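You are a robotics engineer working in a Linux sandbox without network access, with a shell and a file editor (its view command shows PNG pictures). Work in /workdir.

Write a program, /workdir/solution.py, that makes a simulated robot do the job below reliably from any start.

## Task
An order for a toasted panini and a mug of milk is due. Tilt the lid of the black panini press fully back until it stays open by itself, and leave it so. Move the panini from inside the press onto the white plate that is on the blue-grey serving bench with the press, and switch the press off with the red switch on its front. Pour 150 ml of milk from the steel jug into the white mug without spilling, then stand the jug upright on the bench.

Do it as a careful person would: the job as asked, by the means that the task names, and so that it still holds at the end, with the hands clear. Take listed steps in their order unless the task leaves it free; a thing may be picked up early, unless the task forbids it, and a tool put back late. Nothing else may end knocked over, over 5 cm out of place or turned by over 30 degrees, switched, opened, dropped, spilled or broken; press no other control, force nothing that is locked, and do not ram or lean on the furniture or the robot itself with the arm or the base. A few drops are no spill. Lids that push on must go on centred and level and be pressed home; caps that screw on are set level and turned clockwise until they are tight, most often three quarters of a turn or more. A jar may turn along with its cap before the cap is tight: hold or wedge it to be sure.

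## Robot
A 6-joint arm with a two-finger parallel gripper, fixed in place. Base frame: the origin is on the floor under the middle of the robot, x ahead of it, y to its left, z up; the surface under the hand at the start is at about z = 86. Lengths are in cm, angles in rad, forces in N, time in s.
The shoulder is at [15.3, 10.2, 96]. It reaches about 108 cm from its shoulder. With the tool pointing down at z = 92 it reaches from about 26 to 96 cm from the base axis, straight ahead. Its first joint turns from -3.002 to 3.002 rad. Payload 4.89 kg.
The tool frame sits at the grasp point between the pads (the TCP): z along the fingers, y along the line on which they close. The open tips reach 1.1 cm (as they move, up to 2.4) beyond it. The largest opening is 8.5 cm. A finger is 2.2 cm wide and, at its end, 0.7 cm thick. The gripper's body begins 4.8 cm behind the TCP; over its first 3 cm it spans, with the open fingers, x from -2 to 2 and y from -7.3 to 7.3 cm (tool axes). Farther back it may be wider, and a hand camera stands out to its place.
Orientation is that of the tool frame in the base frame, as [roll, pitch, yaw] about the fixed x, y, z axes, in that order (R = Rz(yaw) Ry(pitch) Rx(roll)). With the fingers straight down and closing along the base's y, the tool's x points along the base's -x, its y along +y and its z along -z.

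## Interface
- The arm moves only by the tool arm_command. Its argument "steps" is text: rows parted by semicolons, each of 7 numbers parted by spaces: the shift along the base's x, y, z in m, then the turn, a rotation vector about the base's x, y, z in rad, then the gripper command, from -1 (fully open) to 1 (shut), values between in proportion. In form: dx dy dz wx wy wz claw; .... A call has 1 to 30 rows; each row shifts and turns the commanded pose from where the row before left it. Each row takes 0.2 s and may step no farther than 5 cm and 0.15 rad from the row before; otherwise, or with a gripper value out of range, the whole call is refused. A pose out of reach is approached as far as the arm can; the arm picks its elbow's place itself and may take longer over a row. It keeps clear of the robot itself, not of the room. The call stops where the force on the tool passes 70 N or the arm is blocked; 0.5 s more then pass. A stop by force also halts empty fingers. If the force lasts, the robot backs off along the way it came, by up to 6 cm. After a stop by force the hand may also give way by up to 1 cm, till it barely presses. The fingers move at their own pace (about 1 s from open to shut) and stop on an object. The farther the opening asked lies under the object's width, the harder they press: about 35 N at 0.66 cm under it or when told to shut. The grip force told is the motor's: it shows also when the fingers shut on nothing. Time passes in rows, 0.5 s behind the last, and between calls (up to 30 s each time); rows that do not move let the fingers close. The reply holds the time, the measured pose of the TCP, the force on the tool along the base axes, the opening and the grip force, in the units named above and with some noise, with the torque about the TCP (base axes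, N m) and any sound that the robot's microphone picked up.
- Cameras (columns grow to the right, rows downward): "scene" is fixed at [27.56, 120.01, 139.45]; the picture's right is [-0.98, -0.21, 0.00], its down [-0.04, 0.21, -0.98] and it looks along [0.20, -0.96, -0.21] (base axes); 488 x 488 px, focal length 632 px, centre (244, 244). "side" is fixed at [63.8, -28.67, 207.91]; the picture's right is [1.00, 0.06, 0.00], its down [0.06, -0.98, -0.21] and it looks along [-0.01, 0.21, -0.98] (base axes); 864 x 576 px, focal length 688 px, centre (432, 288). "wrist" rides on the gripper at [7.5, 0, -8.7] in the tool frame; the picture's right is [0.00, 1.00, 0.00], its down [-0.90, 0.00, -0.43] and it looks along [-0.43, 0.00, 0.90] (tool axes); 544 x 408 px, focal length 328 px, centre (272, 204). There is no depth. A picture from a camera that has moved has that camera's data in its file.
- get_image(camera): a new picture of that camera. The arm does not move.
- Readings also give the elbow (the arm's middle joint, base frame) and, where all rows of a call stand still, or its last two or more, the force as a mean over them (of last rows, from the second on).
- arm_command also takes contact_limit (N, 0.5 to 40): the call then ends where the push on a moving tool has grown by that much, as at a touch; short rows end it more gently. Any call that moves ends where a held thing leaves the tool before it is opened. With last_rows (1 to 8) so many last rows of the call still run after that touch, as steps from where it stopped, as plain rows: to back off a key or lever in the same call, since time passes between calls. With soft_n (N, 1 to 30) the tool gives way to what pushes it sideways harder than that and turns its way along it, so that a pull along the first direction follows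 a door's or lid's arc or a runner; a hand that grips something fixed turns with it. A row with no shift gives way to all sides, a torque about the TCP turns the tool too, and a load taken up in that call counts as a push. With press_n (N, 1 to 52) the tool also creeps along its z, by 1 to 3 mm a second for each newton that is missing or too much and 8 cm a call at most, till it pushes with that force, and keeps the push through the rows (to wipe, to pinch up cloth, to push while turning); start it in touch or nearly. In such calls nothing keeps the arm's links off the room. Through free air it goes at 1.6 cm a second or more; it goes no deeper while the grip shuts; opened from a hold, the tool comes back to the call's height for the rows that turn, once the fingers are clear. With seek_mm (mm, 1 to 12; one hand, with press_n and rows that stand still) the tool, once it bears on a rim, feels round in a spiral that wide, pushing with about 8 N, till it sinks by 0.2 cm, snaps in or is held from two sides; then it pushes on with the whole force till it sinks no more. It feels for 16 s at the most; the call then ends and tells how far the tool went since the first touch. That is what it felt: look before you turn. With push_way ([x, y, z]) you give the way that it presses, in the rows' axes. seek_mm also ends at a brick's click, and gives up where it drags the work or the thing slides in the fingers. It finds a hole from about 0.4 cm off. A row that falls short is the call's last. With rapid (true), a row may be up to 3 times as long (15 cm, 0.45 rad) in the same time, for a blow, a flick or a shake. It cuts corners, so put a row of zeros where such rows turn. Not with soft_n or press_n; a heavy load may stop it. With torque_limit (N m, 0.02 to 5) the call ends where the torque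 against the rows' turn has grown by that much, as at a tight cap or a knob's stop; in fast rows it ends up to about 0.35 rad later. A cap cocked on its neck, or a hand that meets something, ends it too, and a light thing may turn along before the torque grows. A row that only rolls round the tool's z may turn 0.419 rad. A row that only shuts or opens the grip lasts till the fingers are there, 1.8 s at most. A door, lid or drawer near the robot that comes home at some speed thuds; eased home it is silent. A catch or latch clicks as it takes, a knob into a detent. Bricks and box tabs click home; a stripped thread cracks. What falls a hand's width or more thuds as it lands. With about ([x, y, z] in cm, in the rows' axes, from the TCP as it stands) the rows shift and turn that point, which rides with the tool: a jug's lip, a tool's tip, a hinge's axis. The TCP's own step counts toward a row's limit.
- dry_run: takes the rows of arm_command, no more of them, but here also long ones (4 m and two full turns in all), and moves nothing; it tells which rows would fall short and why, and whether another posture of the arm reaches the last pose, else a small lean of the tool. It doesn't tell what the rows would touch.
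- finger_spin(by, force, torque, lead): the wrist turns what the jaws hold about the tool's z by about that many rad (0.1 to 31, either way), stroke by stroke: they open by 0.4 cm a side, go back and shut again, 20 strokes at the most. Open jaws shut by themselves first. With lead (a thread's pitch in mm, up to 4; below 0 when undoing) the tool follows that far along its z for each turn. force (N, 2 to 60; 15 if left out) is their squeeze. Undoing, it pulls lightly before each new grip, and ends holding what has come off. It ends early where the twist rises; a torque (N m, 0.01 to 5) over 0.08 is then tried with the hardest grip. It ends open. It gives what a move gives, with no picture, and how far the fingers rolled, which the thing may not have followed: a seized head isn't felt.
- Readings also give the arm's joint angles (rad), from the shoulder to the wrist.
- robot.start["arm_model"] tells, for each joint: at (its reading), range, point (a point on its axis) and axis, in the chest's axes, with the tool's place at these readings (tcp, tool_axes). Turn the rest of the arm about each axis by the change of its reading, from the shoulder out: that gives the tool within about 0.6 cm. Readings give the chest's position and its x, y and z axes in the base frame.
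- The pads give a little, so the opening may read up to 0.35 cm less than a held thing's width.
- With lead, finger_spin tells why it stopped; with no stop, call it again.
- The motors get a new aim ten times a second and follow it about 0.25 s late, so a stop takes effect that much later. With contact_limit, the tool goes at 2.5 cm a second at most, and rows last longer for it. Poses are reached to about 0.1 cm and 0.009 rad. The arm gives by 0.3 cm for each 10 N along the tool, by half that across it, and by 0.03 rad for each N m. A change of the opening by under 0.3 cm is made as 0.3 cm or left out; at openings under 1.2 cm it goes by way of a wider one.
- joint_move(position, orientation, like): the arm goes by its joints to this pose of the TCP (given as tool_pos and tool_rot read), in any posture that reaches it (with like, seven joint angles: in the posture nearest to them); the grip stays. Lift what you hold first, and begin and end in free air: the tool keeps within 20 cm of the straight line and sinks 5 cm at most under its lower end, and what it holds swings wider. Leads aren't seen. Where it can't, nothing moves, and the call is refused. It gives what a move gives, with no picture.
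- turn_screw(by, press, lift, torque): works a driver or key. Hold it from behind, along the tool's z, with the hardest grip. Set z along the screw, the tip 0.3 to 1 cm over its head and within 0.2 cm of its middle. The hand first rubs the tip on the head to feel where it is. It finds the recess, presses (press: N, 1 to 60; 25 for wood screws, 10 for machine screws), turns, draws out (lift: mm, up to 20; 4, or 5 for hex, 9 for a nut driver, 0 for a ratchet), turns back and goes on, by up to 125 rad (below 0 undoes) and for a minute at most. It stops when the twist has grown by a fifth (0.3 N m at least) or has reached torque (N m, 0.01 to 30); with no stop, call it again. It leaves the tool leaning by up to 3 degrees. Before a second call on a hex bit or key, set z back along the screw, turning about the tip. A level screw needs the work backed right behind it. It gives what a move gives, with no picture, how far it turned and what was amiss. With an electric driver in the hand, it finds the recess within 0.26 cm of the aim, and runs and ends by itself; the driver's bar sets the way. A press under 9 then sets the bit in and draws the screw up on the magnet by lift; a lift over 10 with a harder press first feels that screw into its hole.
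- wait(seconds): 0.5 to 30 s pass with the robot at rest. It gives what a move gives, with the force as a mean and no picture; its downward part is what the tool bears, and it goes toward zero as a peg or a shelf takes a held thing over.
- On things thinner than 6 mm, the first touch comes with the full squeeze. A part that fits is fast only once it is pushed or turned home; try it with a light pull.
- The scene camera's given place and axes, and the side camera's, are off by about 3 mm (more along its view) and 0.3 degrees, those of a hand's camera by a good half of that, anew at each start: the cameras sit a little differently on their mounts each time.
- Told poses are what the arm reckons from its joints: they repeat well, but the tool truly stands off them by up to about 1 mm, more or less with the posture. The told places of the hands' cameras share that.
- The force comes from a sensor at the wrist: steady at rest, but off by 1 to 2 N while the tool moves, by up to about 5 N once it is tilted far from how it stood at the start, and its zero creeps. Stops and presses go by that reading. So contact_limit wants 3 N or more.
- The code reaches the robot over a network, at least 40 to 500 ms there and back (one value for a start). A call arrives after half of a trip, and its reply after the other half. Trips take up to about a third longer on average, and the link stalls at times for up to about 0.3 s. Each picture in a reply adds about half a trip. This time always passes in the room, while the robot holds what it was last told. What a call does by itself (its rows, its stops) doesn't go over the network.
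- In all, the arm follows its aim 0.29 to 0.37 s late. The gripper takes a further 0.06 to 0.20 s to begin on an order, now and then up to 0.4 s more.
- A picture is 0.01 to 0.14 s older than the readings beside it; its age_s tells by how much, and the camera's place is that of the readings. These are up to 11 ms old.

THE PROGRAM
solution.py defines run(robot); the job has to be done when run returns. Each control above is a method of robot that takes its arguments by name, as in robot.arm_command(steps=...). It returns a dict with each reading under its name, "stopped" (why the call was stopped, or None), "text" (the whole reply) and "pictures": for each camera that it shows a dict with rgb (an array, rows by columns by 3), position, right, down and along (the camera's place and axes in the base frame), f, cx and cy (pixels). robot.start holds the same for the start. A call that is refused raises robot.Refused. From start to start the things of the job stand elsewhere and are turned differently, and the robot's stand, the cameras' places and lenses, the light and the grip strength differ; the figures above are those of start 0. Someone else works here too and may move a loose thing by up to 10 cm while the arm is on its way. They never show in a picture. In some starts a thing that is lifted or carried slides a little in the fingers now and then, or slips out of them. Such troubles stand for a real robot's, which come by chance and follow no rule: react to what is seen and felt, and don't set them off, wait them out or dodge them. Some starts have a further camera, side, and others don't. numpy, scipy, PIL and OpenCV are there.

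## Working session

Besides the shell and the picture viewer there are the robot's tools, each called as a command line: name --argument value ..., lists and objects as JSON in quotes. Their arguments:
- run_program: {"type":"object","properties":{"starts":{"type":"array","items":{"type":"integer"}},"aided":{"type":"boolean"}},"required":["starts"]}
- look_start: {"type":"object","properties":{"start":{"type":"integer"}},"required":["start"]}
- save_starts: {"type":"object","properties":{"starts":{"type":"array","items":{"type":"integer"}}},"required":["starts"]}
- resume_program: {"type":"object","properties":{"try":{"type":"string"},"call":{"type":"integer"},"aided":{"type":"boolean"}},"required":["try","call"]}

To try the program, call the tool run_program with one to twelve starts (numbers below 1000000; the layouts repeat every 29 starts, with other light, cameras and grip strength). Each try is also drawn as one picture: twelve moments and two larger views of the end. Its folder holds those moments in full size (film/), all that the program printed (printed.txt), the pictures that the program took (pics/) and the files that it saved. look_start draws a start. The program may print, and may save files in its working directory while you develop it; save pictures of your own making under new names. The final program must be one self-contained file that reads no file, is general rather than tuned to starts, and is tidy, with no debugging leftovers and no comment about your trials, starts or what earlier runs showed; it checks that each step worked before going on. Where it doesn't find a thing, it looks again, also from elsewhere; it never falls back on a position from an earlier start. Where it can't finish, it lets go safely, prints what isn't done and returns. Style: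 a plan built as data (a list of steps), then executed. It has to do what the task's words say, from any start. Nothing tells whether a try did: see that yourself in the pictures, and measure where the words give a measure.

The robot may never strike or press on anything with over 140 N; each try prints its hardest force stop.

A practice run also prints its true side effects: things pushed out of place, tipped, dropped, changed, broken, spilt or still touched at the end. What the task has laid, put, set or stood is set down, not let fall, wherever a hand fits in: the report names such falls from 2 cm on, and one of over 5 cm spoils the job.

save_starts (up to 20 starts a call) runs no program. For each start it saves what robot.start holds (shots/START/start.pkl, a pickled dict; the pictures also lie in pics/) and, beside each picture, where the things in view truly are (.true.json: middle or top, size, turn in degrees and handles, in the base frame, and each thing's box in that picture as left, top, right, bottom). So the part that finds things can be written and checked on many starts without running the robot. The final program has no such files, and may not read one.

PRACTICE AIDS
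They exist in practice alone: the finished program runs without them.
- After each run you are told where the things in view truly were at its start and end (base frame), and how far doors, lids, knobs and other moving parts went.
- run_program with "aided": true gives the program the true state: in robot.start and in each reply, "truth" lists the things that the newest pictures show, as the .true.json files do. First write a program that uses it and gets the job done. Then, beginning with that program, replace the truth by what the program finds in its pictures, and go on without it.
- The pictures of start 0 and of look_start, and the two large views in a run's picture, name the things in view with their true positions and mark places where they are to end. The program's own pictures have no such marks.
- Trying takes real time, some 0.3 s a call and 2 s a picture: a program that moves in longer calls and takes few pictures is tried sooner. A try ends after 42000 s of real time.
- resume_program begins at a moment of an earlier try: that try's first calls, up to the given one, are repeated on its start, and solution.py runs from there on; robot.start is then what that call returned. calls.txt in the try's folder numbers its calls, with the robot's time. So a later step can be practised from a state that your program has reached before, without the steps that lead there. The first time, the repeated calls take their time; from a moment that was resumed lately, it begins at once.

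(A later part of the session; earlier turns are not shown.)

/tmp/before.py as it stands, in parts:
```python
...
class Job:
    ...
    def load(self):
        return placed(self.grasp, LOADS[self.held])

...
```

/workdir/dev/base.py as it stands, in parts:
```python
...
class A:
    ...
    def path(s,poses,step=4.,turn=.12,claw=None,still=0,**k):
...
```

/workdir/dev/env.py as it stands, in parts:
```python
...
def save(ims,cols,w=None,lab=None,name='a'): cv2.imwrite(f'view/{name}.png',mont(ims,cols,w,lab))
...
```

View /tmp/slip139.png

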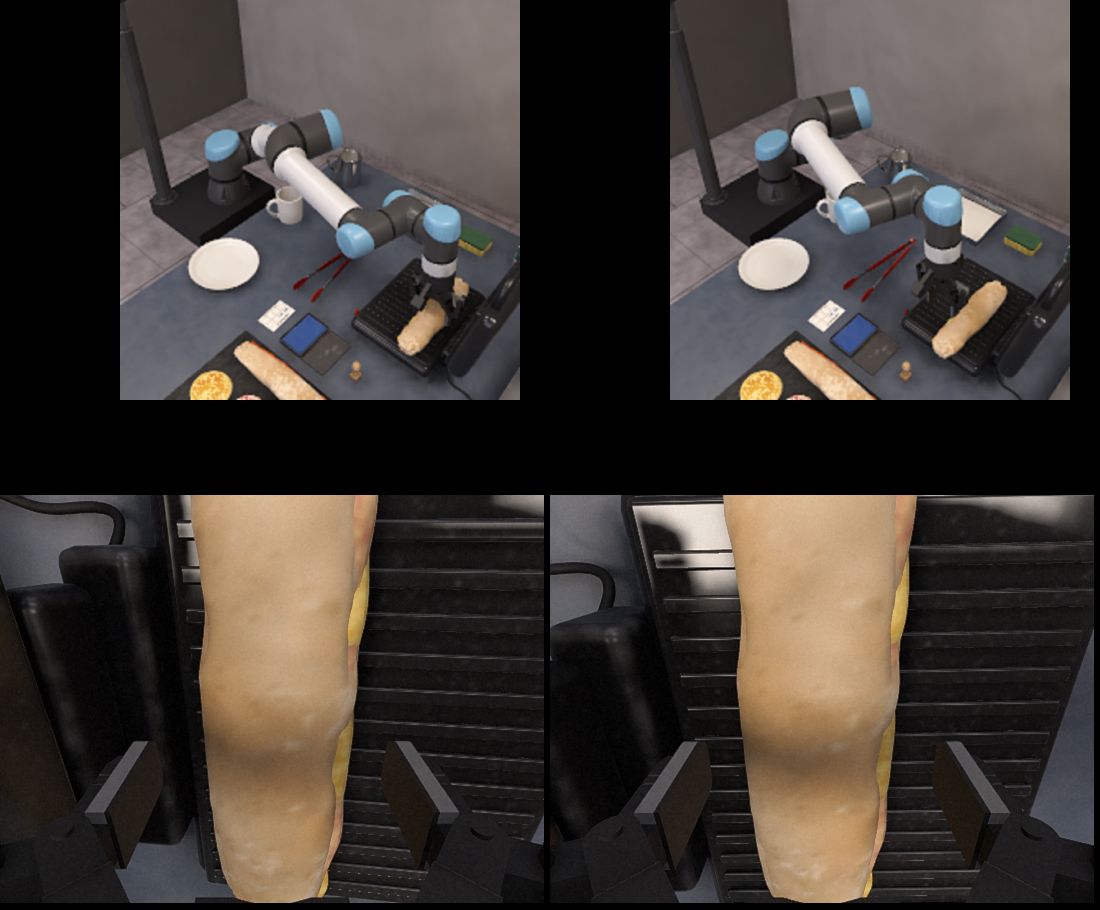

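run_program --starts '[151,152,153,154,155,156,157,158,159,160,161,162]'

```text
start 151: the program ran to its end; ended at 257 s after 127 calls; force stops 0; side effects: none; picture: runs/034_start151/film.png
truly, at the start (base frame, cm): panini press lid middle [90.4, -2.0, 97.9], turned to 11.5 degrees (shut 0.0, open 100.0); cheese panini middle [88.0, -2.0, 93.6], turned 0.0 degrees; side plate middle [40.6, -28.9, 87.0], turned 129.0 degrees; panini press switch middle [77.9, -13.0, 88.7], turned to 7.0 degrees (shut -7.0, open 7.0); steel milk jug middle [41.1, 22.7, 91.5], turned -93.0 degrees; mug middle [40.7, -8.4, 90.7], turned 168.0 degrees; serving bench top [70.0, -53.3, 86.0], turned -90.0 degrees
truly, at the end (base frame, cm): panini press lid middle [107.8, -2.0, 106.1], turned to 100.0 degrees (shut 0.0, open 100.0); cheese panini middle [40.7, -28.8, 89.7], turned -44.0 degrees; side plate middle [40.6, -28.9, 87.0], turned 129.0 degrees; steel milk jug middle [41.3, 22.7, 91.5], turned -93.0 degrees; mug middle [40.7, -8.4, 90.7], turned 168.0 degrees; serving bench top [70.0, -53.3, 86.0], turned -90.0 degrees; tongs middle [64.0, -3.6, 87.5], turned -90.0 degrees; loyalty card middle [61.5, -25.5, 86.0], turned -87.0 degrees
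truly, parts that move: panini press lid turns from 0 (shut) to 100 (open) degrees: 11.5 at the start, 11.5 to 100 on the way, 100 at the end; panini press switch turns from -7 (shut) to 7 (open) degrees: 7 at the start, -7 to 7 on the way, -7 at the end; spray bottle trigger turns from 0 (shut) to 20 (open) degrees: -0 at the start, -0 to -0 on the way, -0 at the end
done: align the camera
done: find the things on the bench
done: tilt the lid fully back
done: move the panini onto the plate
done: switch the press off
done: pour the milk into the mug
done: stand the jug on the bench
done: take the hand clear
The mug holds about 149 ml.

start 152: the program ran to its end; ended at 308 s after 166 calls; force stops 0; side effects: none; picture: runs/034_start152/film.png
truly, at the start (base frame, cm): panini press lid middle [90.4, -7.0, 97.9], turned to 11.5 degrees (shut 0.0, open 100.0); cheese panini middle [88.0, -7.0, 93.6], turned 0.0 degrees; side plate middle [38.6, -29.6, 87.0], turned 15.0 degrees; panini press switch middle [77.9, -18.0, 88.7], turned to 7.0 degrees (shut -7.0, open 7.0); steel milk jug middle [33.1, 18.7, 91.5], turned 113.0 degrees; mug middle [36.8, -4.3, 90.7], turned -151.0 degrees; serving bench top [70.0, -58.3, 86.0], turned -90.0 degrees
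truly, at the end (base frame, cm): panini press lid middle [107.8, -7.0, 106.1], turned to 100.0 degrees (shut 0.0, open 100.0); cheese panini middle [38.4, -29.3, 89.7], turned -29.0 degrees; side plate middle [38.6, -29.6, 87.0], turned 15.0 degrees; panini press switch middle [77.9, -18.1, 88.8], turned to -7.0 degrees (shut -7.0, open 7.0); steel milk jug middle [33.6, 18.6, 91.5], turned 114.0 degrees; mug middle [36.9, -4.4, 90.7], turned -151.0 degrees; serving bench top [70.0, -58.3, 86.0], turned -90.0 degrees; tongs middle [64.0, -8.6, 87.5], turned -90.0 degrees
truly, parts that move: panini press lid turns from 0 (shut) to 100 (open) degrees: 11.5 at the start, 11.5 to 100 on the way, 100 at the end; panini press switch turns from -7 (shut) to 7 (open) degrees: 7 at the start, -7 to 7 on the way, -7 at the end; spray bottle trigger turns from 0 (shut) to 20 (open) degrees: -0 at the start, -0 to -0 on the way, -0 at the end
done: align the camera
done: find the things on the bench
done: tilt the lid fully back
done: move the panini onto the plate
done: switch the press off
done: pour the milk into the mug
done: stand the jug on the bench
done: take the hand clear
The mug holds about 151 ml.

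start 153: the program ran to its end; ended at 307 s after 169 calls; force stops 0; side effects: none; picture: runs/034_start153/film.png
truly, at the start (base frame, cm): panini press lid middle [85.4, -12.0, 97.9], turned to 11.5 degrees (shut 0.0, open 100.0); cheese panini middle [83.0, -12.0, 93.6], turned 0.0 degrees; side plate middle [31.1, -36.8, 87.0], turned -84.0 degrees; panini press switch middle [72.9, -23.0, 88.7], turned to 7.0 degrees (shut -7.0, open 7.0); steel milk jug middle [40.7, 4.0, 91.5], turned 59.0 degrees; mug middle [30.4, -16.9, 90.7], turned -79.0 degrees; serving bench top [65.0, -63.3, 86.0], turned -90.0 degrees
truly, at the end (base frame, cm): panini press lid middle [102.8, -12.0, 106.1], turned to 100.0 degrees (shut 0.0, open 100.0); cheese panini middle [30.9, -36.6, 89.7], turned 61.0 degrees; side plate middle [31.1, -36.8, 87.0], turned -84.0 degrees; panini press switch middle [72.9, -23.0, 88.8], turned to -7.0 degrees (shut -7.0, open 7.0); steel milk jug middle [40.8, 4.7, 91.5], turned 64.0 degrees; mug middle [30.4, -16.9, 90.7], turned -79.0 degrees; serving bench top [65.0, -63.3, 86.0], turned -90.0 degrees; tongs middle [59.0, -13.6, 87.5], turned -90.0 degrees; paper napkin middle [62.1, 20.8, 86.4], its own corners [[54.5, 29.2, 86.4], [53.7, 13.2, 86.4], [69.7, 12.4, 86.4], [70.5, 28.4, 86.4]], 100% lying open; paper napkin middle [62.7, 20.8, 86.2], its own corners [[55.0, 29.1, 86.2], [54.4, 13.1, 86.2], [70.4, 12.5, 86.2], [71.0, 28.5, 86.2]], 100% lying open; paper napkin middle [62.4, 21.2, 86.3], its own corners [[54.3, 29.0, 86.3], [54.5, 13.1, 86.3], [70.5, 13.3, 86.3], [70.3, 29.3, 86.3]], 100% lying open; paper napkin middle [63.0, 21.2, 86.2], its own corners [[54.7, 28.9, 86.2], [55.3, 12.9,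 86.2], [71.3, 13.5, 86.2], [70.7, 29.5, 86.2]], 100% lying open; napkin tray middle [63.0, 21.0, 87.1], turned -90.0 degrees
truly, parts that move: panini press lid turns from 0 (shut) to 100 (open) degrees: 11.5 at the start, 11.5 to 100 on the way, 100 at the end; panini press switch turns from -7 (shut) to 7 (open) degrees: 7 at the start, -7 to 7 on the way, -7 at the end; spray bottle trigger turns from 0 (shut) to 20 (open) degrees: -0 at the start, -0 to -0 on the way, -0 at the end
done: align the camera
done: find the things on the bench
done: tilt the lid fully back
done: move the panini onto the plate
done: switch the press off
done: pour the milk into the mug
done: stand the jug on the bench
done: take the hand clear
The mug holds about 144 ml.

start 154: the program ran to its end; ended at 256 s after 130 calls; force stops 0; side effects: none; picture: runs/034_start154/film.png
truly, at the start (base frame, cm): panini press lid middle [90.4, -7.0, 97.9], turned to 11.5 degrees (shut 0.0, open 100.0); cheese panini middle [88.0, -7.0, 93.6], turned 0.0 degrees; side plate middle [41.0, -32.5, 87.0], turned -97.0 degrees; panini press switch middle [77.9, -18.0, 88.7], turned to 7.0 degrees (shut -7.0, open 7.0); steel milk jug middle [40.6, 10.4, 91.5], turned -81.0 degrees; mug middle [35.6, -11.1, 90.7], turned -56.0 degrees; serving bench top [70.0, -58.3, 86.0], turned -90.0 degrees
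truly, at the end (base frame, cm): panini press lid middle [107.9, -7.0, 106.1], turned to 100.0 degrees (shut 0.0, open 100.0); cheese panini middle [41.1, -32.4, 89.7], turned -30.0 degrees; side plate middle [41.0, -32.5, 87.0], turned -97.0 degrees; panini press switch middle [78.0, -18.1, 88.8], turned to -7.0 degrees (shut -7.0, open 7.0); steel milk jug middle [40.6, 10.5, 91.5], turned -81.0 degrees; mug middle [35.6, -11.1, 90.7], turned -56.0 degrees; serving bench top [70.0, -58.3, 86.0], turned -90.0 degrees; tongs middle [64.0, -8.6, 87.5], turned -90.0 degrees
truly, parts that move: panini press lid turns from 0 (shut) to 100 (open) degrees: 11.5 at the start, 11.5 to 100 on the way, 100 at the end; panini press switch turns from -7 (shut) to 7 (open) degrees: 7 at the start, -7 to 7 on the way, -7 at the end; spray bottle trigger turns from 0 (shut) to 20 (open) degrees: -0 at the start, -0 to -0 on the way, -0 at the end
done: align the camera
done: find the things on the bench
done: tilt the lid fully back
done: move the panini onto the plate
done: switch the press off
done: pour the milk into the mug
done: stand the jug on the bench
done: take the hand clear
The mug holds about 149 ml.

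start 155: the program ran to its end; ended at 285 s after 149 calls; force stops 0; side effects: none; picture: runs/034_start155/film.png
truly, at the start (base frame, cm): panini press lid middle [90.4, -12.0, 97.9], turned to 11.5 degrees (shut 0.0, open 100.0); cheese panini middle [88.0, -12.0, 93.6], turned 0.0 degrees; side plate middle [46.1, -38.7, 87.0], turned 106.0 degrees; panini press switch middle [77.9, -23.0, 88.7], turned to 7.0 degrees (shut -7.0, open 7.0); steel milk jug middle [42.0, 13.9, 91.5], turned 156.0 degrees; mug middle [43.8, -16.6, 90.7], turned -57.0 degrees; serving bench top [70.0, -63.3, 86.0], turned -90.0 degrees
truly, at the end (base frame, cm): panini press lid middle [107.8, -12.0, 106.1], turned to 100.0 degrees (shut 0.0, open 100.0); cheese panini middle [46.0, -38.6, 89.7], turned 1.0 degrees; side plate middle [46.1, -38.7, 87.0], turned 106.0 degrees; panini press switch middle [77.9, -23.0, 88.8], turned to -7.0 degrees (shut -7.0, open 7.0); steel milk jug middle [38.3, 12.7, 91.5], turned 131.0 degrees; mug middle [43.8, -16.6, 90.7], turned -57.0 degrees; serving bench top [70.0, -63.3, 86.0], turned -90.0 degrees; tongs middle [64.0, -13.6, 87.5], turned -90.0 degrees; paper napkin middle [67.1, 20.8, 86.4], its own corners [[59.5, 29.2, 86.4], [58.7, 13.2, 86.4], [74.7, 12.4, 86.4], [75.5, 28.4, 86.4]], 100% lying open; paper napkin middle [67.7, 20.8, 86.2], its own corners [[60.0, 29.1, 86.2], [59.4, 13.1, 86.2], [75.4, 12.5, 86.2], [76.0, 28.5, 86.2]], 100% lying open; paper napkin middle [67.4, 21.2, 86.3], its own corners [[59.3, 29.0, 86.3], [59.5, 13.0, 86.3], [75.5, 13.3, 86.3], [75.3, 29.3, 86.3]], 100% lying open; paper napkin middle [68.0, 21.2, 86.2], its own corners [[59.7, 28.9, 86.2], [60.3, 12.9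, 86.2], [76.3, 13.5, 86.2], [75.7, 29.5, 86.2]], 100% lying open; napkin tray middle [68.0, 21.0, 87.1], turned -90.0 degrees
truly, parts that move: panini press lid turns from 0 (shut) to 100 (open) degrees: 11.5 at the start, 11.5 to 100 on the way, 100 at the end; panini press switch turns from -7 (shut) to 7 (open) degrees: 7 at the start, -7 to 7 on the way, -7 at the end; spray bottle trigger turns from 0 (shut) to 20 (open) degrees: -0 at the start, -0 to -0 on the way, -0 at the end
done: align the camera
done: find the things on the bench
done: tilt the lid fully back
done: move the panini onto the plate
done: switch the press off
pour the milk into the mug: a move was stopped: stopped in row 10: the held thing left the tool; the commanded pose is now the measured one
done: pour the milk into the mug
done: stand the jug on the bench
done: take the hand clear
The mug holds about 147 ml.

start 156: the program ran to its end; ended at 284 s after 163 calls; force stops 0; side effects: none; picture: runs/034_start156/film.png
truly, at the start (base frame, cm): panini press lid middle [90.4, -12.0, 97.9], turned to 11.5 degrees (shut 0.0, open 100.0); cheese panini middle [88.0, -12.0, 93.6], turned 0.0 degrees; side plate middle [38.7, -32.9, 87.0], turned -1.0 degrees; panini press switch middle [77.9, -23.0, 88.7], turned to 7.0 degrees (shut -7.0, open 7.0); steel milk jug middle [47.2, 15.5, 91.5], turned -147.0 degrees; mug middle [42.4, -4.4, 90.7], turned -96.0 degrees; serving bench top [70.0, -63.3, 86.0], turned -90.0 degrees
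truly, at the end (base frame, cm): panini press lid middle [107.8, -12.0, 106.1], turned to 100.0 degrees (shut 0.0, open 100.0); cheese panini middle [38.8, -32.8, 89.7], turned 15.0 degrees; side plate middle [38.7, -32.9, 87.0], turned -1.0 degrees; panini press switch middle [77.9, -23.1, 88.8], turned to -7.0 degrees (shut -7.0, open 7.0); steel milk jug middle [47.3, 15.6, 91.5], turned -147.0 degrees; mug middle [42.4, -4.4, 90.7], turned -96.0 degrees; serving bench top [70.0, -63.3, 86.0], turned -90.0 degrees; tongs middle [64.0, -13.6, 87.5], turned -90.0 degrees; paper napkin middle [67.1, 20.8, 86.4], its own corners [[59.5, 29.2, 86.4], [58.7, 13.2, 86.4], [74.7, 12.4, 86.4], [75.5, 28.4, 86.4]], 100% lying open; paper napkin middle [67.7, 20.8, 86.2], its own corners [[60.0, 29.1, 86.2], [59.4, 13.1, 86.2], [75.4, 12.5, 86.2], [76.0, 28.5, 86.2]], 100% lying open; paper napkin middle [67.4, 21.2, 86.3], its own corners [[59.3, 29.0, 86.3], [59.5, 13.0, 86.3], [75.5, 13.3, 86.3], [75.3, 29.3, 86.3]], 100% lying open; paper napkin middle [68.0, 21.2, 86.2], its own corners [[59.7, 28.9, 86.2], [60.3, 12.9, 86.2], [76.3, 13.5, 86.2], [75.7, 29.5, 86.2]], 100% lying open; napkin tray middle [68.0, 21.0, 87.1], turned -90.0 degrees
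truly, parts that move: panini press lid turns from 0 (shut) to 100 (open) degrees: 11.5 at the start, 11.5 to 100 on the way, 100 at the end; panini press switch turns from -7 (shut) to 7 (open) degrees: 7 at the start, -7 to 7 on the way, -7 at the end; spray bottle trigger turns from 0 (shut) to 20 (open) degrees: -0 at the start, -0 to -0 on the way, -0 at the end
done: align the camera
done: find the things on the bench
done: tilt the lid fully back
move the panini onto the plate: the way down to the panini is not free
done: move the panini onto the plate
done: switch the press off
done: pour the milk into the mug
done: stand the jug on the bench
done: take the hand clear
The mug holds about 150 ml.

start 157: the program ran to its end; ended at 300 s after 166 calls; force stops 0; side effects: cheese panini tipped; picture: runs/034_start157/film.png
truly, at the start (base frame, cm): panini press lid middle [85.4, -7.0, 97.9], turned to 11.5 degrees (shut 0.0, open 100.0); cheese panini middle [83.0, -7.0, 93.6], turned 0.0 degrees; side plate middle [37.3, -27.2, 87.0], turned 178.0 degrees; panini press switch middle [72.9, -18.0, 88.7], turned to 7.0 degrees (shut -7.0, open 7.0); steel milk jug middle [41.0, 31.6, 91.5], turned -11.0 degrees; mug middle [45.9, -0.5, 90.7], turned -143.0 degrees; serving bench top [65.0, -58.3, 86.0], turned -90.0 degrees
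truly, at the end (base frame, cm): panini press lid middle [102.8, -7.0, 106.1], turned to 100.0 degrees (shut 0.0, open 100.0); cheese panini middle [37.3, -26.7, 89.7], turned 169.0 degrees; side plate middle [37.3, -27.2, 87.0], turned 178.0 degrees; panini press switch middle [72.9, -18.0, 88.8], turned to -7.0 degrees (shut -7.0, open 7.0); steel milk jug middle [40.8, 31.6, 91.5], turned -12.0 degrees; mug middle [45.9, -0.5, 90.7], turned -143.0 degrees; serving bench top [65.0, -58.3, 86.0], turned -90.0 degrees; tongs middle [58.5, -8.6, 87.5], turned -92.0 degrees; paper napkin middle [62.1, 25.8, 86.4], its own corners [[54.5, 34.2, 86.4], [53.7, 18.2, 86.4], [69.7, 17.4, 86.4], [70.5, 33.4, 86.4]], 100% lying open; paper napkin middle [62.7, 25.8, 86.2], its own corners [[55.0, 34.1, 86.2], [54.4, 18.1, 86.2], [70.4, 17.5, 86.2], [71.0, 33.5, 86.2]], 100% lying open; paper napkin middle [62.4, 26.2, 86.3], its own corners [[54.3, 34.0, 86.3], [54.5, 18.1, 86.3], [70.5, 18.3, 86.3], [70.3, 34.3, 86.3]], 100% lying open; paper napkin middle [63.0, 26.2, 86.2], its own corners [[54.7, 33.9, 86.2], [55.3, 17.9, 86.2], [71.3, 18.5, 86.2], [70.7, 34.5, 86.2]], 100% lying open; napkin tray middle [63.0, 26.0, 87.1], turned -90.0 degrees
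truly, parts that move: panini press lid turns from 0 (shut) to 100 (open) degrees: 11.5 at the start, 11.5 to 100 on the way, 100 at the end; panini press switch turns from -7 (shut) to 7 (open) degrees: 7 at the start, -7 to 7 on the way, -7 at the end; spray bottle trigger turns from 0 (shut) to 20 (open) degrees: -0 at the start, -0 to -0 on the way, -0 at the end
done: align the camera
done: find the things on the bench
done: tilt the lid fully back
move the panini onto the plate: a move was stopped: stopped in row 9: the held thing left the tool; the commanded pose is now the measured one
done: move the panini onto the plate
done: switch the press off
done: pour the milk into the mug
done: stand the jug on the bench
done: take the hand clear
The mug holds about 149 ml.

start 158: the program ran to its end; ended at 281 s after 151 calls; force stops 0; side effects: none; picture: runs/034_start158/film.png
truly, at the start (base frame, cm): panini press lid middle [90.4, -7.0, 97.9], turned to 11.5 degrees (shut 0.0, open 100.0); cheese panini middle [88.0, -7.0, 93.6], turned 0.0 degrees; side plate middle [39.7, -22.0, 87.0], turned -157.0 degrees; panini press switch middle [77.9, -18.0, 88.7], turned to 7.0 degrees (shut -7.0, open 7.0); steel milk jug middle [35.4, 15.9, 91.5], turned 139.0 degrees; mug middle [42.9, -2.1, 90.7], turned 6.0 degrees
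truly, at the end (base frame, cm): panini press lid middle [107.9, -7.0, 106.1], turned to 100.0 degrees (shut 0.0, open 100.0); cheese panini middle [40.0, -21.9, 89.7], turned 46.0 degrees; side plate middle [39.7, -22.0, 87.0], turned -157.0 degrees; panini press switch middle [78.0, -18.1, 88.8], turned to -7.0 degrees (shut -7.0, open 7.0); steel milk jug middle [34.1, 17.1, 91.5], turned 144.0 degrees; mug middle [42.9, -2.1, 90.7], turned 6.0 degrees; tongs middle [64.0, -8.6, 87.5], turned -90.0 degrees
truly, parts that move: panini press lid turns from 0 (shut) to 100 (open) degrees: 11.5 at the start, 11.5 to 100 on the way, 100 at the end; panini press switch turns from -7 (shut) to 7 (open) degrees: 7 at the start, -7 to 7 on the way, -7 at the end; spray bottle trigger turns from 0 (shut) to 20 (open) degrees: -0 at the start, -0 to -0 on the way, -0 at the end
done: align the camera
done: find the things on the bench
done: tilt the lid fully back
done: move the panini onto the plate
done: switch the press off
pour the milk into the mug: the jug has slid in the fingers
done: pour the milk into the mug
done: stand the jug on the bench
done: take the hand clear
The mug holds about 150 ml.

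start 159: the program ran to its end; ended at 524 s after 211 calls; force stops 0; side effects: none; picture: runs/034_start159/film.png
truly, at the start (base frame, cm): panini press lid middle [85.4, -12.0, 97.9], turned to 11.5 degrees (shut 0.0, open 100.0); cheese panini middle [83.0, -12.0, 93.6], turned 0.0 degrees; side plate middle [39.5, -35.7, 87.0], turned 16.0 degrees; panini press switch middle [72.9, -23.0, 88.7], turned to 7.0 degrees (shut -7.0, open 7.0); steel milk jug middle [35.3, 21.5, 91.5], turned -119.0 degrees; mug middle [37.7, -6.9, 90.7], turned -142.0 degrees; serving bench top [65.0, -63.3, 86.0], turned -90.0 degrees
truly, at the end (base frame, cm): panini press lid middle [102.8, -12.0, 106.1], turned to 100.0 degrees (shut 0.0, open 100.0); cheese panini middle [39.4, -35.5, 89.7], turned 1.0 degrees; side plate middle [39.5, -35.7, 87.0], turned 16.0 degrees; panini press switch middle [72.9, -23.1, 88.8], turned to -7.0 degrees (shut -7.0, open 7.0); steel milk jug middle [36.1, 24.8, 91.5], turned -118.0 degrees; mug middle [37.7, -6.9, 90.7], turned -142.0 degrees; serving bench top [65.0, -63.3, 86.0], turned -90.0 degrees; tongs middle [59.0, -13.6, 87.5], turned -90.0 degrees; paper napkin middle [62.1, 20.8, 86.4], its own corners [[54.5, 29.2, 86.4], [53.7, 13.2, 86.4], [69.7, 12.4, 86.4], [70.5, 28.4, 86.4]], 100% lying open; paper napkin middle [62.7, 20.8, 86.2], its own corners [[55.0, 29.1, 86.2], [54.4, 13.1, 86.2], [70.4, 12.5, 86.2], [71.0, 28.5, 86.2]], 100% lying open; paper napkin middle [62.4, 21.2, 86.3], its own corners [[54.3, 29.0, 86.3], [54.5, 13.1, 86.3], [70.5, 13.3, 86.3], [70.3, 29.3, 86.3]], 100% lying open; paper napkin middle [63.0, 21.2, 86.2], its own corners [[54.7, 28.9, 86.2], [55.3, 12.9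, 86.2], [71.3, 13.5, 86.2], [70.7, 29.5, 86.2]], 100% lying open; napkin tray middle [63.0, 21.0, 87.1], turned -90.0 degrees
truly, parts that move: panini press lid turns from 0 (shut) to 100 (open) degrees: 11.5 at the start, 11.5 to 100 on the way, 100 at the end; panini press switch turns from -7 (shut) to 7 (open) degrees: 7 at the start, -7 to 7 on the way, -7 at the end; spray bottle trigger turns from 0 (shut) to 20 (open) degrees: -0 at the start, -0 to -0 on the way, -0 at the end
done: align the camera
done: find the things on the bench
done: tilt the lid fully back
done: move the panini onto the plate
done: switch the press off
pour the milk into the mug: the jug has slid in the fingers
pour the milk into the mug: the jug has slid in the fingers
pour the milk into the mug: the jug has slid in the fingers
done: pour the milk into the mug
done: stand the jug on the bench
done: take the hand clear
The mug holds about 150 ml.

start 160: the program ran to its end; ended at 248 s after 125 calls; force stops 0; side effects: none; picture: runs/034_start160/film.png
truly, at the start (base frame, cm): panini press lid middle [85.4, -7.0, 97.9], turned to 11.5 degrees (shut 0.0, open 100.0); cheese panini middle [83.0, -7.0, 93.6], turned 0.0 degrees; side plate middle [33.4, -26.6, 87.0], turned 162.0 degrees; panini press switch middle [72.9, -18.0, 88.7], turned to 7.0 degrees (shut -7.0, open 7.0); steel milk jug middle [28.3, 29.8, 91.5], turned 93.0 degrees; mug middle [40.4, -1.3, 90.7], turned -108.0 degrees; serving bench top [65.0, -58.3, 86.0], turned -90.0 degrees
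truly, at the end (base frame, cm): panini press lid middle [102.8, -7.0, 106.1], turned to 100.0 degrees (shut 0.0, open 100.0); cheese panini middle [33.3, -26.5, 89.7], turned 16.0 degrees; side plate middle [33.4, -26.6, 87.0], turned 162.0 degrees; panini press switch middle [72.9, -18.0, 88.8], turned to -7.0 degrees (shut -7.0, open 7.0); steel milk jug middle [28.5, 29.7, 91.5], turned 94.0 degrees; mug middle [40.4, -1.3, 90.7], turned -108.0 degrees; serving bench top [65.0, -58.3, 86.0], turned -90.0 degrees; tongs middle [59.0, -8.6, 87.5], turned -90.0 degrees; paper napkin middle [62.1, 25.8, 86.4], its own corners [[54.5, 34.2, 86.4], [53.7, 18.2, 86.4], [69.7, 17.4, 86.4], [70.5, 33.4, 86.4]], 100% lying open; paper napkin middle [62.7, 25.8, 86.2], its own corners [[55.0, 34.1, 86.2], [54.4, 18.1, 86.2], [70.4, 17.5, 86.2], [71.0, 33.5, 86.2]], 100% lying open; paper napkin middle [62.4, 26.2, 86.3], its own corners [[54.3, 34.0, 86.3], [54.5, 18.1, 86.3], [70.5, 18.3, 86.3], [70.3, 34.3, 86.3]], 100% lying open
truly, parts that move: panini press lid turns from 0 (shut) to 100 (open) degrees: 11.5 at the start, 11.5 to 100 on the way, 100 at the end; panini press switch turns from -7 (shut) to 7 (open) degrees: 7 at the start, -7 to 7 on the way, -7 at the end; spray bottle trigger turns from 0 (shut) to 20 (open) degrees: -0 at the start, -0 to -0 on the way, -0 at the end
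done: align the camera
done: find the things on the bench
done: tilt the lid fully back
done: move the panini onto the plate
done: switch the press off
done: pour the milk into the mug
done: stand the jug on the bench
done: take the hand clear
The mug holds about 153 ml.

start 161: the program ran to its end; ended at 264 s after 120 calls; force stops 0; side effects: none; picture: runs/034_start161/film.png
truly, at the start (base frame, cm): panini press lid middle [90.4, -7.0, 97.9], turned to 11.5 degrees (shut 0.0, open 100.0); cheese panini middle [88.0, -7.0, 93.6], turned 0.0 degrees; side plate middle [36.3, -29.2, 87.0], turned 105.0 degrees; panini press switch middle [77.9, -18.0, 88.7], turned to 7.0 degrees (shut -7.0, open 7.0); steel milk jug middle [43.9, 23.6, 91.5], turned 146.0 degrees; mug middle [34.4, 0.4, 90.7], turned -89.0 degrees
truly, at the end (base frame, cm): panini press lid middle [107.8, -7.0, 106.1], turned to 100.0 degrees (shut 0.0, open 100.0); cheese panini middle [36.3, -28.9, 89.7], turned -30.0 degrees; side plate middle [36.3, -29.2, 87.0], turned 105.0 degrees; panini press switch middle [77.9, -18.0, 88.8], turned to -7.0 degrees (shut -7.0, open 7.0); steel milk jug middle [45.1, 23.0, 91.5], turned 149.0 degrees; mug middle [34.4, 0.4, 90.7], turned -88.0 degrees; tongs middle [64.0, -8.6, 87.5], turned -90.0 degrees
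truly, parts that move: panini press lid turns from 0 (shut) to 100 (open) degrees: 11.5 at the start, 11.5 to 100 on the way, 100 at the end; panini press switch turns from -7 (shut) to 7 (open) degrees: 7 at the start, -7 to 7 on the way, -7 at the end; spray bottle trigger turns from 0 (shut) to 20 (open) degrees: -0 at the start, -0 to -0 on the way, -0 at the end
done: align the camera
done: find the things on the bench
done: tilt the lid fully back
done: move the panini onto the plate
done: switch the press off
done: pour the milk into the mug
done: stand the jug on the bench
done: take the hand clear
The mug holds about 146 ml.

start 162: the program ran to its end; ended at 267 s after 119 calls; force stops 0; side effects: none; picture: runs/034_start162/film.png
truly, at the start (base frame, cm): panini press lid middle [90.4, -2.0, 97.9], turned to 11.5 degrees (shut 0.0, open 100.0); cheese panini middle [88.0, -2.0, 93.6], turned 0.0 degrees; side plate middle [41.6, -29.7, 87.0], turned 6.0 degrees; panini press switch middle [77.9, -13.0, 88.7], turned to 7.0 degrees (shut -7.0, open 7.0); steel milk jug middle [34.7, 10.5, 91.5], turned -85.0 degrees; mug middle [51.5, -10.3, 90.7], turned -10.0 degrees; serving bench top [70.0, -53.3, 86.0], turned -90.0 degrees
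truly, at the end (base frame, cm): panini press lid middle [107.8, -2.0, 106.1], turned to 100.0 degrees (shut 0.0, open 100.0); cheese panini middle [41.4, -29.8, 89.7], turned 15.0 degrees; side plate middle [41.6, -29.7, 87.0], turned 6.0 degrees; panini press switch middle [77.9, -13.0, 88.8], turned to -7.0 degrees (shut -7.0, open 7.0); steel milk jug middle [34.6, 10.6, 91.5], turned -85.0 degrees; mug middle [51.5, -10.3, 90.7], turned -10.0 degrees; serving bench top [70.0, -53.3, 86.0], turned -90.0 degrees; tongs middle [64.0, -3.6, 87.5], turned -90.0 degrees; loyalty card middle [61.5, -25.5, 86.0], turned -87.0 degrees
truly, parts that move: panini press lid turns from 0 (shut) to 100 (open) degrees: 11.5 at the start, 11.5 to 100 on the way, 100 at the end; panini press switch turns from -7 (shut) to 7 (open) degrees: 7 at the start, -7 to 7 on the way, -7 at the end; spray bottle trigger turns from 0 (shut) to 20 (open) degrees: -0 at the start, -0 to -0 on the way, -0 at the end
done: align the camera
done: find the things on the bench
done: tilt the lid fully back
done: move the panini onto the plate
done: switch the press off
done: pour the milk into the mug
done: stand the jug on the bench
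done: take the hand clear
The mug holds about 143 ml.
```

View /workdir/runs/034_start157/film.png

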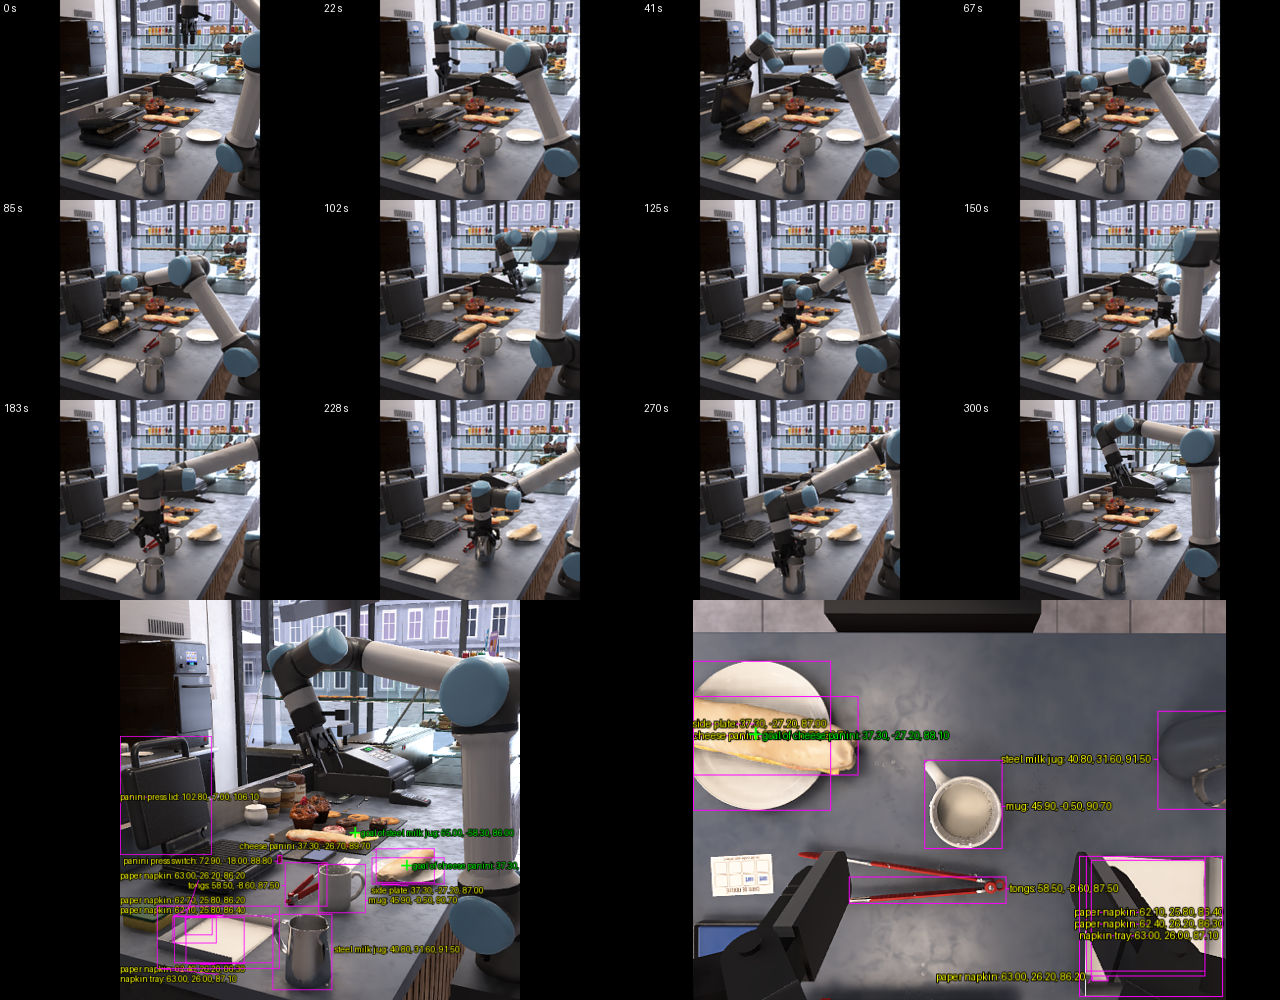

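```bash
cd /workdir/runs/034_start157 && sed -n 28,100p calls.txt | tr '\n' ';'; echo; python3 - <<'EOF'
import glob,json,os
import numpy as np
from PIL import Image, ImageDraw
fs=sorted(glob.glob('pics/*_wrist.json'))[10:26]
out=Image.new('RGB',(4*340,4*255))
for i,f in enumerate(fs):
    j=json.load(open(f)); print(os.path.basename(f),np.round(j['position'],1))
    im=Image.open(f.replace('.json','.png')).convert('RGB').resize((340,255),Image.LANCZOS)
    ImageDraw.Draw(im).text((4,4),os.path.basename(f)[:3],fill=(255,255,0))
    out.paste(im,((i%4)*340,(i//4)*255))
out.save('/tmp/m157.png')
EOF
cat /workdir/dev/hook.py; ls /workdir/dev
```

```text
28 55.1 s arm_command;29 55.3 s get_image;30 58.8 s arm_command;31 58.9 s get_image;32 60.2 s arm_command;33 60.3 s get_image;34 62.2 s arm_command;35 62.3 s get_image;36 63.7 s arm_command;37 63.8 s get_image;38 66.7 s arm_command;39 68.1 s arm_command;40 69.3 s arm_command;41 70.4 s wait;42 71.6 s arm_command;43 72.9 s arm_command;44 74.0 s wait;45 75.2 s arm_command;46 76.4 s arm_command;47 77.5 s wait;48 78.7 s arm_command;49 79.9 s arm_command;50 81.0 s wait;51 82.3 s arm_command;52 83.5 s arm_command;53 84.6 s wait;54 86.0 s arm_command;55 87.2 s arm_command;56 88.3 s wait;57 89.9 s arm_command;58 92.3 s arm_command;59 94.4 s wait;60 95.8 s arm_command;61 97.3 s arm_command;62 98.7 s arm_command;63 102.1 s arm_command;64 102.2 s get_image;65 105.7 s arm_command;66 105.9 s get_image;67 111.6 s arm_command;68 111.8 s get_image;69 113.4 s arm_command;70 113.5 s get_image;71 114.9 s arm_command;72 115.0 s get_image;73 117.8 s arm_command;74 119.2 s arm_command;75 120.5 s arm_command;76 121.6 s wait;77 122.8 s arm_command;78 124.0 s arm_command;79 125.1 s wait;80 126.3 s arm_command;81 128.6 s arm_command;82 129.8 s wait;83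 131.7 s arm_command;84 132.9 s arm_command;85 134.0 s wait;86 135.6 s arm_command;87 139.7 s arm_command;88 141.3 s arm_command;89 141.4 s get_image;90 143.5 s arm_command;91 143.7 s get_image;92 147.0 s arm_command;93 148.4 s arm_command;94 149.8 s arm_command;95 151.2 s arm_command;96 156.9 s arm_command;97 157.0 s get_image;98 157.3 s get_image;99 161.1 s arm_command;100 161.2 s get_image;
037_wrist.json [ 37.4 -27.  126. ]
040_wrist.json [ 83.1 -13.1 120.7]
042_wrist.json [ 82.9 -13.  120.9]
044_wrist.json [ 83.  -14.4 110.8]
046_wrist.json [ 83.  -14.4 106.2]
080_wrist.json [ 37.5 -27.2 126. ]
082_wrist.json [ 70.  -14.1 115. ]
085_wrist.json [ 64.1 -23.  115. ]
087_wrist.json [ 64.1 -23.9 105. ]
089_wrist.json [ 64.1 -23.9 100.3]
110_wrist.json [ 44.  -36.1 110.7]
112_wrist.json [ 35.9 -34.3 102.4]
119_wrist.json [ 38.4 -21.1 116.8]
120_wrist.json [ 38.4 -21.1 116.8]
123_wrist.json [ 59.4 -15.2 112.7]
132_wrist.json [ 59.5 -15.2 112.8]

# ======== development only
import pickle, sys, time
TRUTH={}; LOG=[]
def true_pose(name,T=None):
    T=TRUTH if T is None else T
    t=T.get({'press':'panini press lid','plate':'side plate','mug':'mug','jug':'steel milk jug','panini':'cheese panini'}[name])
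    if t is None: return None
    if name=='press': return standing(*t['pivot'][:2])
    yaw=t['yaw']*DEG; c=np.array(t['centre'],float)
    if name=='plate': return standing(*c[:2])
    if name=='panini': return Pose(c-1.85*UP,turn(z=yaw+np.pi/2))
    c=c-1.9*heading(yaw)
    return standing(*c[:2],yaw+(np.pi if name=='jug' else 0))
class Spy:
    def __init__(s,r): s._r=r; s.start=r.start; s.Refused=r.Refused; s._see(r.start); s.clock=0
    def _see(s,rep):
        for t in rep.get('truth') or []: TRUTH[t['name']]=t
    def __getattr__(s,n):
        f=getattr(s._r,n)
        def g(**k):
            rep=f(**k); s._see(rep); s.clock=rep.get('clock',s.clock)
            if rep.get('heard'): print('   heard',rep['heard'],s.clock)
            if rep.get('stopped') and 'contact_limit' not in k: print('   stop',s.clock,rep['stopped'][:100],rep['tool_pos'],rep['force'])
            if 'short' in rep.get('text','') and n=='arm_command': print('   SHORT',s.clock,rep['text'][:300])
            return rep
        return g
_look=Job.look
def look(self):
    f=sys._getframe(1); names=[]
    while f and f.f_code.co_name not in ('attempt','run','succeeds','<genexpr>'):
        n=f.f_code.co_name
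        if n=='locate': n+=':'+f.f_locals['name']
        if n=='measure': n+=':'+f.f_locals['vessel']
        if n not in('look_from','<listcomp>','g','_meas'): names.append(n)
        f=f.f_back
    pic=self.robot.get_image(camera='wrist')['pictures']['wrist']
    keep={k:TRUTH[k] for k in ('panini press lid','side plate','mug','steel milk jug','cheese panini','panini press switch') if k in TRUTH}
    LOG.append(dict(tag='<'.join(names),P=pic,p=self.arm.pose.pos,R=self.arm.pose.rot,width=self.arm.width,held=self.held,grasp=(self.grasp.pos,self.grasp.rot),truth=keep,clock=self.robot.clock,
                    things={k:(v.pos,v.rot) for k,v in self.things.items()},squeeze=self.arm.squeeze,mount=self.mount.pos))
    with open('log.pkl','ab') as o: pickle.dump(LOG.pop(),o)
    return View(pic,self.arm.pose,self.mount,self.arm.width,self.held,self.grasp)
Job.look=look
def _trace(cls,name,show=lambda self,r:''):
    f=getattr(cls,name)
    def g(self,*a,**k):
        r=f(self,*a,**k); print('  ',name,self.robot.clock,show(self,r)); return r
    setattr(cls,name,g)
_trace(Job,'squeeze_gently',lambda s,r:(s.arm.width,s.arm.squeeze))
_wp=Job.way_to_panini
def _way(self):
    r=_wp(self)
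    if r[1]: print('lean',round(r[1]/DEG),r[0].pos.round(1))
    return r
Job.way_to_panini=_way
_m=Job.measure
def _meas(self,v,a,b):
    r=_m(self,v,a,b); print('   measure',v,round(r,1),self.robot.clock); return r
Job.measure=_meas
_sl=Job.jug_has_slid
def _slid(self,view,**k):
    old=self.seat; r=_sl(self,view,**k)
    if r:
        d=old.inverse()@self.seat; print('   slid',self.robot.clock,self.arm.width,(d([0,0,7])-[0,0,7]).round(2),(Rotation.from_matrix(d.rot).as_rotvec()/DEG).round(0))
    return r
Job.jug_has_slid=_slid
_tj=Job.tilt_jug
def _tilt(self,goal,rate):
    _tj(self,goal,rate)
    if rate==DEG: print('   poured to',round(goal/DEG,1),self.robot.clock,self.arm.width,self.arm.squeeze)
Job.tilt_jug=_tilt
_la=lies_at
def lies_at(view,p):
    print('   lies',round(fit([view],[edge(PANINI_OUTLINE,0.8,0.12,'warmth')],p,flat(0,0.5),flat(0,0.25),0.4,halvings=0)[1],2)); return _la(view,p)
_run=run
def run(robot):
    import builtins
    _p=builtins.print; out=[]
    globals()['print']=lambda *a: out.append(' '.join(str(x).strip() for x in a))
    try: _run(Spy(robot))
    finally: _p(' | '.join(o for o in out if not o.startswith('done')), '| DONE',sum(o.startswith('done') for o in out))
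base.py
collect.py
dump.py
e1.py
e10.py
e11.py
e2.py
e3.py
e4.py
e5.py
e6.py
e7.py
e8.py
e9.py
env.py
hook.py
kin.py
layouts.pkl
lean.py
logs.py
mock.py
off.pkl
reg.pkl
soft.py
stub_vision.py
t_cal.py
t_find.py
t_fing.py
t_fing2.py
t_hand.py
t_level.py
t_lid.py
t_m.py
t_mug.py
t_pan.py
t_place.py
t_place2.py
t_press.py
t_press2.py
t_prof.py
t_reg.py
t_reg2.py
t_rim.py
t_swing.py
t_w.py
t_wall.py
```

View /tmp/m157.png

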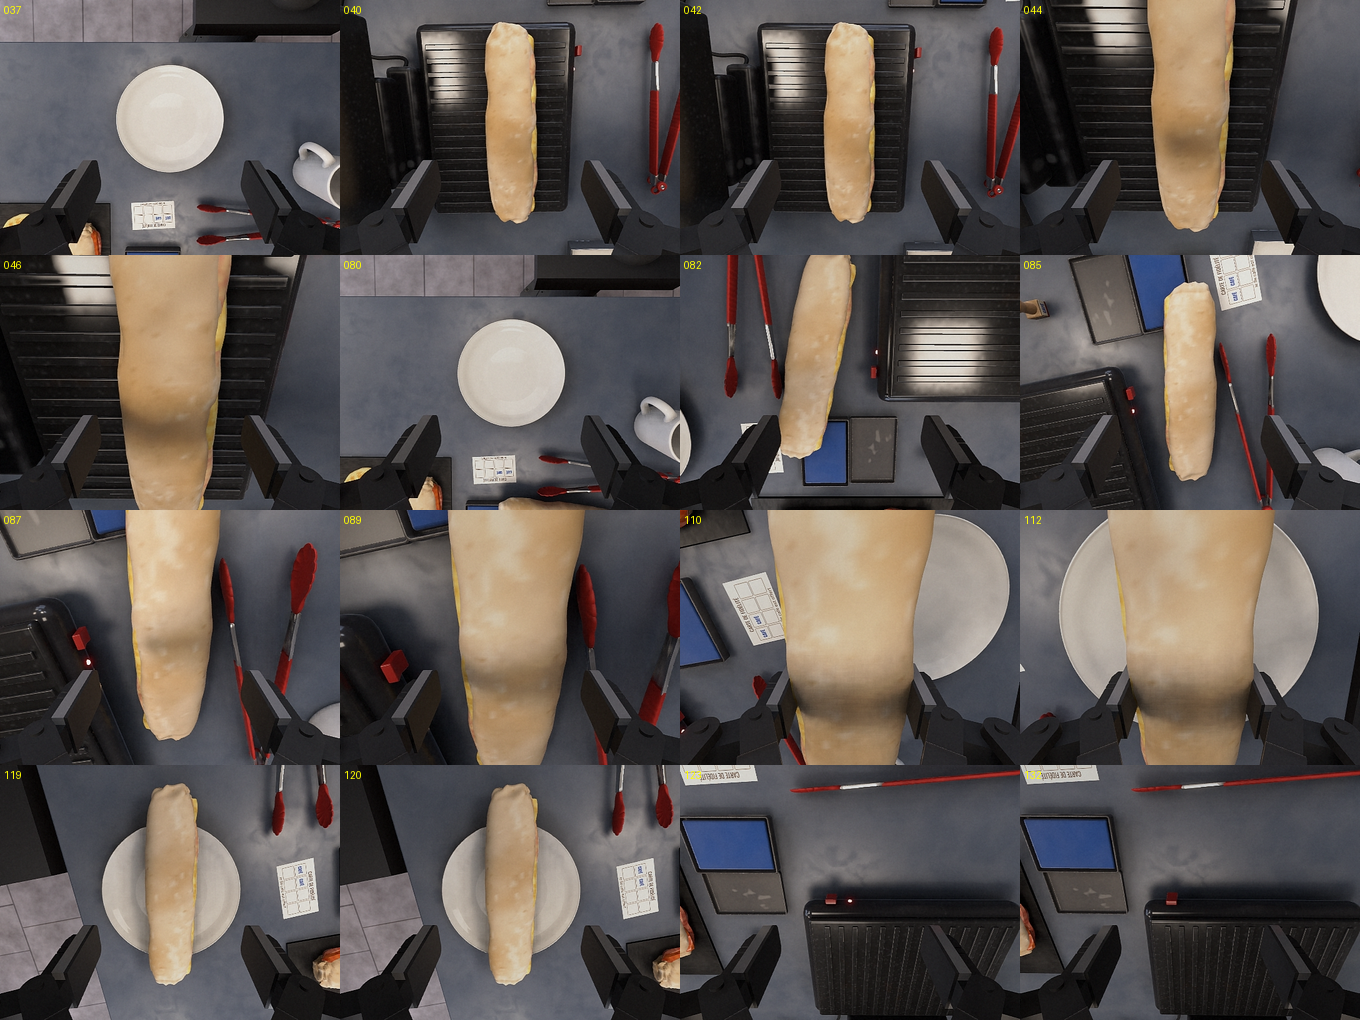

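```bash
cd /workdir/runs && cp ../solution.py ../final_v1.py; for f in */printed.txt; do grep -o -i -E "(move the panini onto the plate: (a move was stopped[^|]{0,60}|the panini slipped[^|]*))|(pour the milk into the mug: (a move was stopped[^|]{0,50}|the jug slipped[^|]*))" $f | sed "s|^|${f%/*}: |"; done | cut -c1-150; ls | wc -l; grep -h -o -E "squeeze_gently [0-9.]+ \([0-9., ]+\)" 03[12]*/printed.txt | sed 's/.*(//' | tr '\n' ' '
```

```text
024_start9: move the panini onto the plate: a move was stopped: stopped in row 8: the held thing left the tool; the comman
030_start87: move the panini onto the plate: a move was stopped: stopped in row 1: the held thing left the tool; the comman
031_start126: move the panini onto the plate: a move was stopped: stopped in row 21: the held thing left the tool; the comma
033_start139: move the panini onto the plate: a move was stopped: stopped in row 6: the held thing left the tool; the comman
033_start143: pour the milk into the mug: a move was stopped: stopped in row 17: the held thing left the tool;
034_start155: pour the milk into the mug: a move was stopped: stopped in row 10: the held thing left the tool;
034_start157: move the panini onto the plate: a move was stopped: stopped in row 9: the held thing left the tool; the comman
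118
6.24, 6.1) 6.31, 4.7) 6.26, 5.1) 6.24, 5.1) 6.26, 4.6) 6.24, 4.7) 6.24, 4.9) 6.23, 6.4) 6.23, 5.3) 6.36, 5.0) 6.27, 4.4) 6.24, 5.4) 6.23, 5.0) 6.24, 6.9) 6.25, 4.7) 6.23, 5.6) 6.24, 6.0) 6.25, 4.8) 6.23, 6.6) 6.28, 4.3) 6.32, 5.4) 6.25, 5.2) 6.23, 5.1) 6.24, 6.1) 
```

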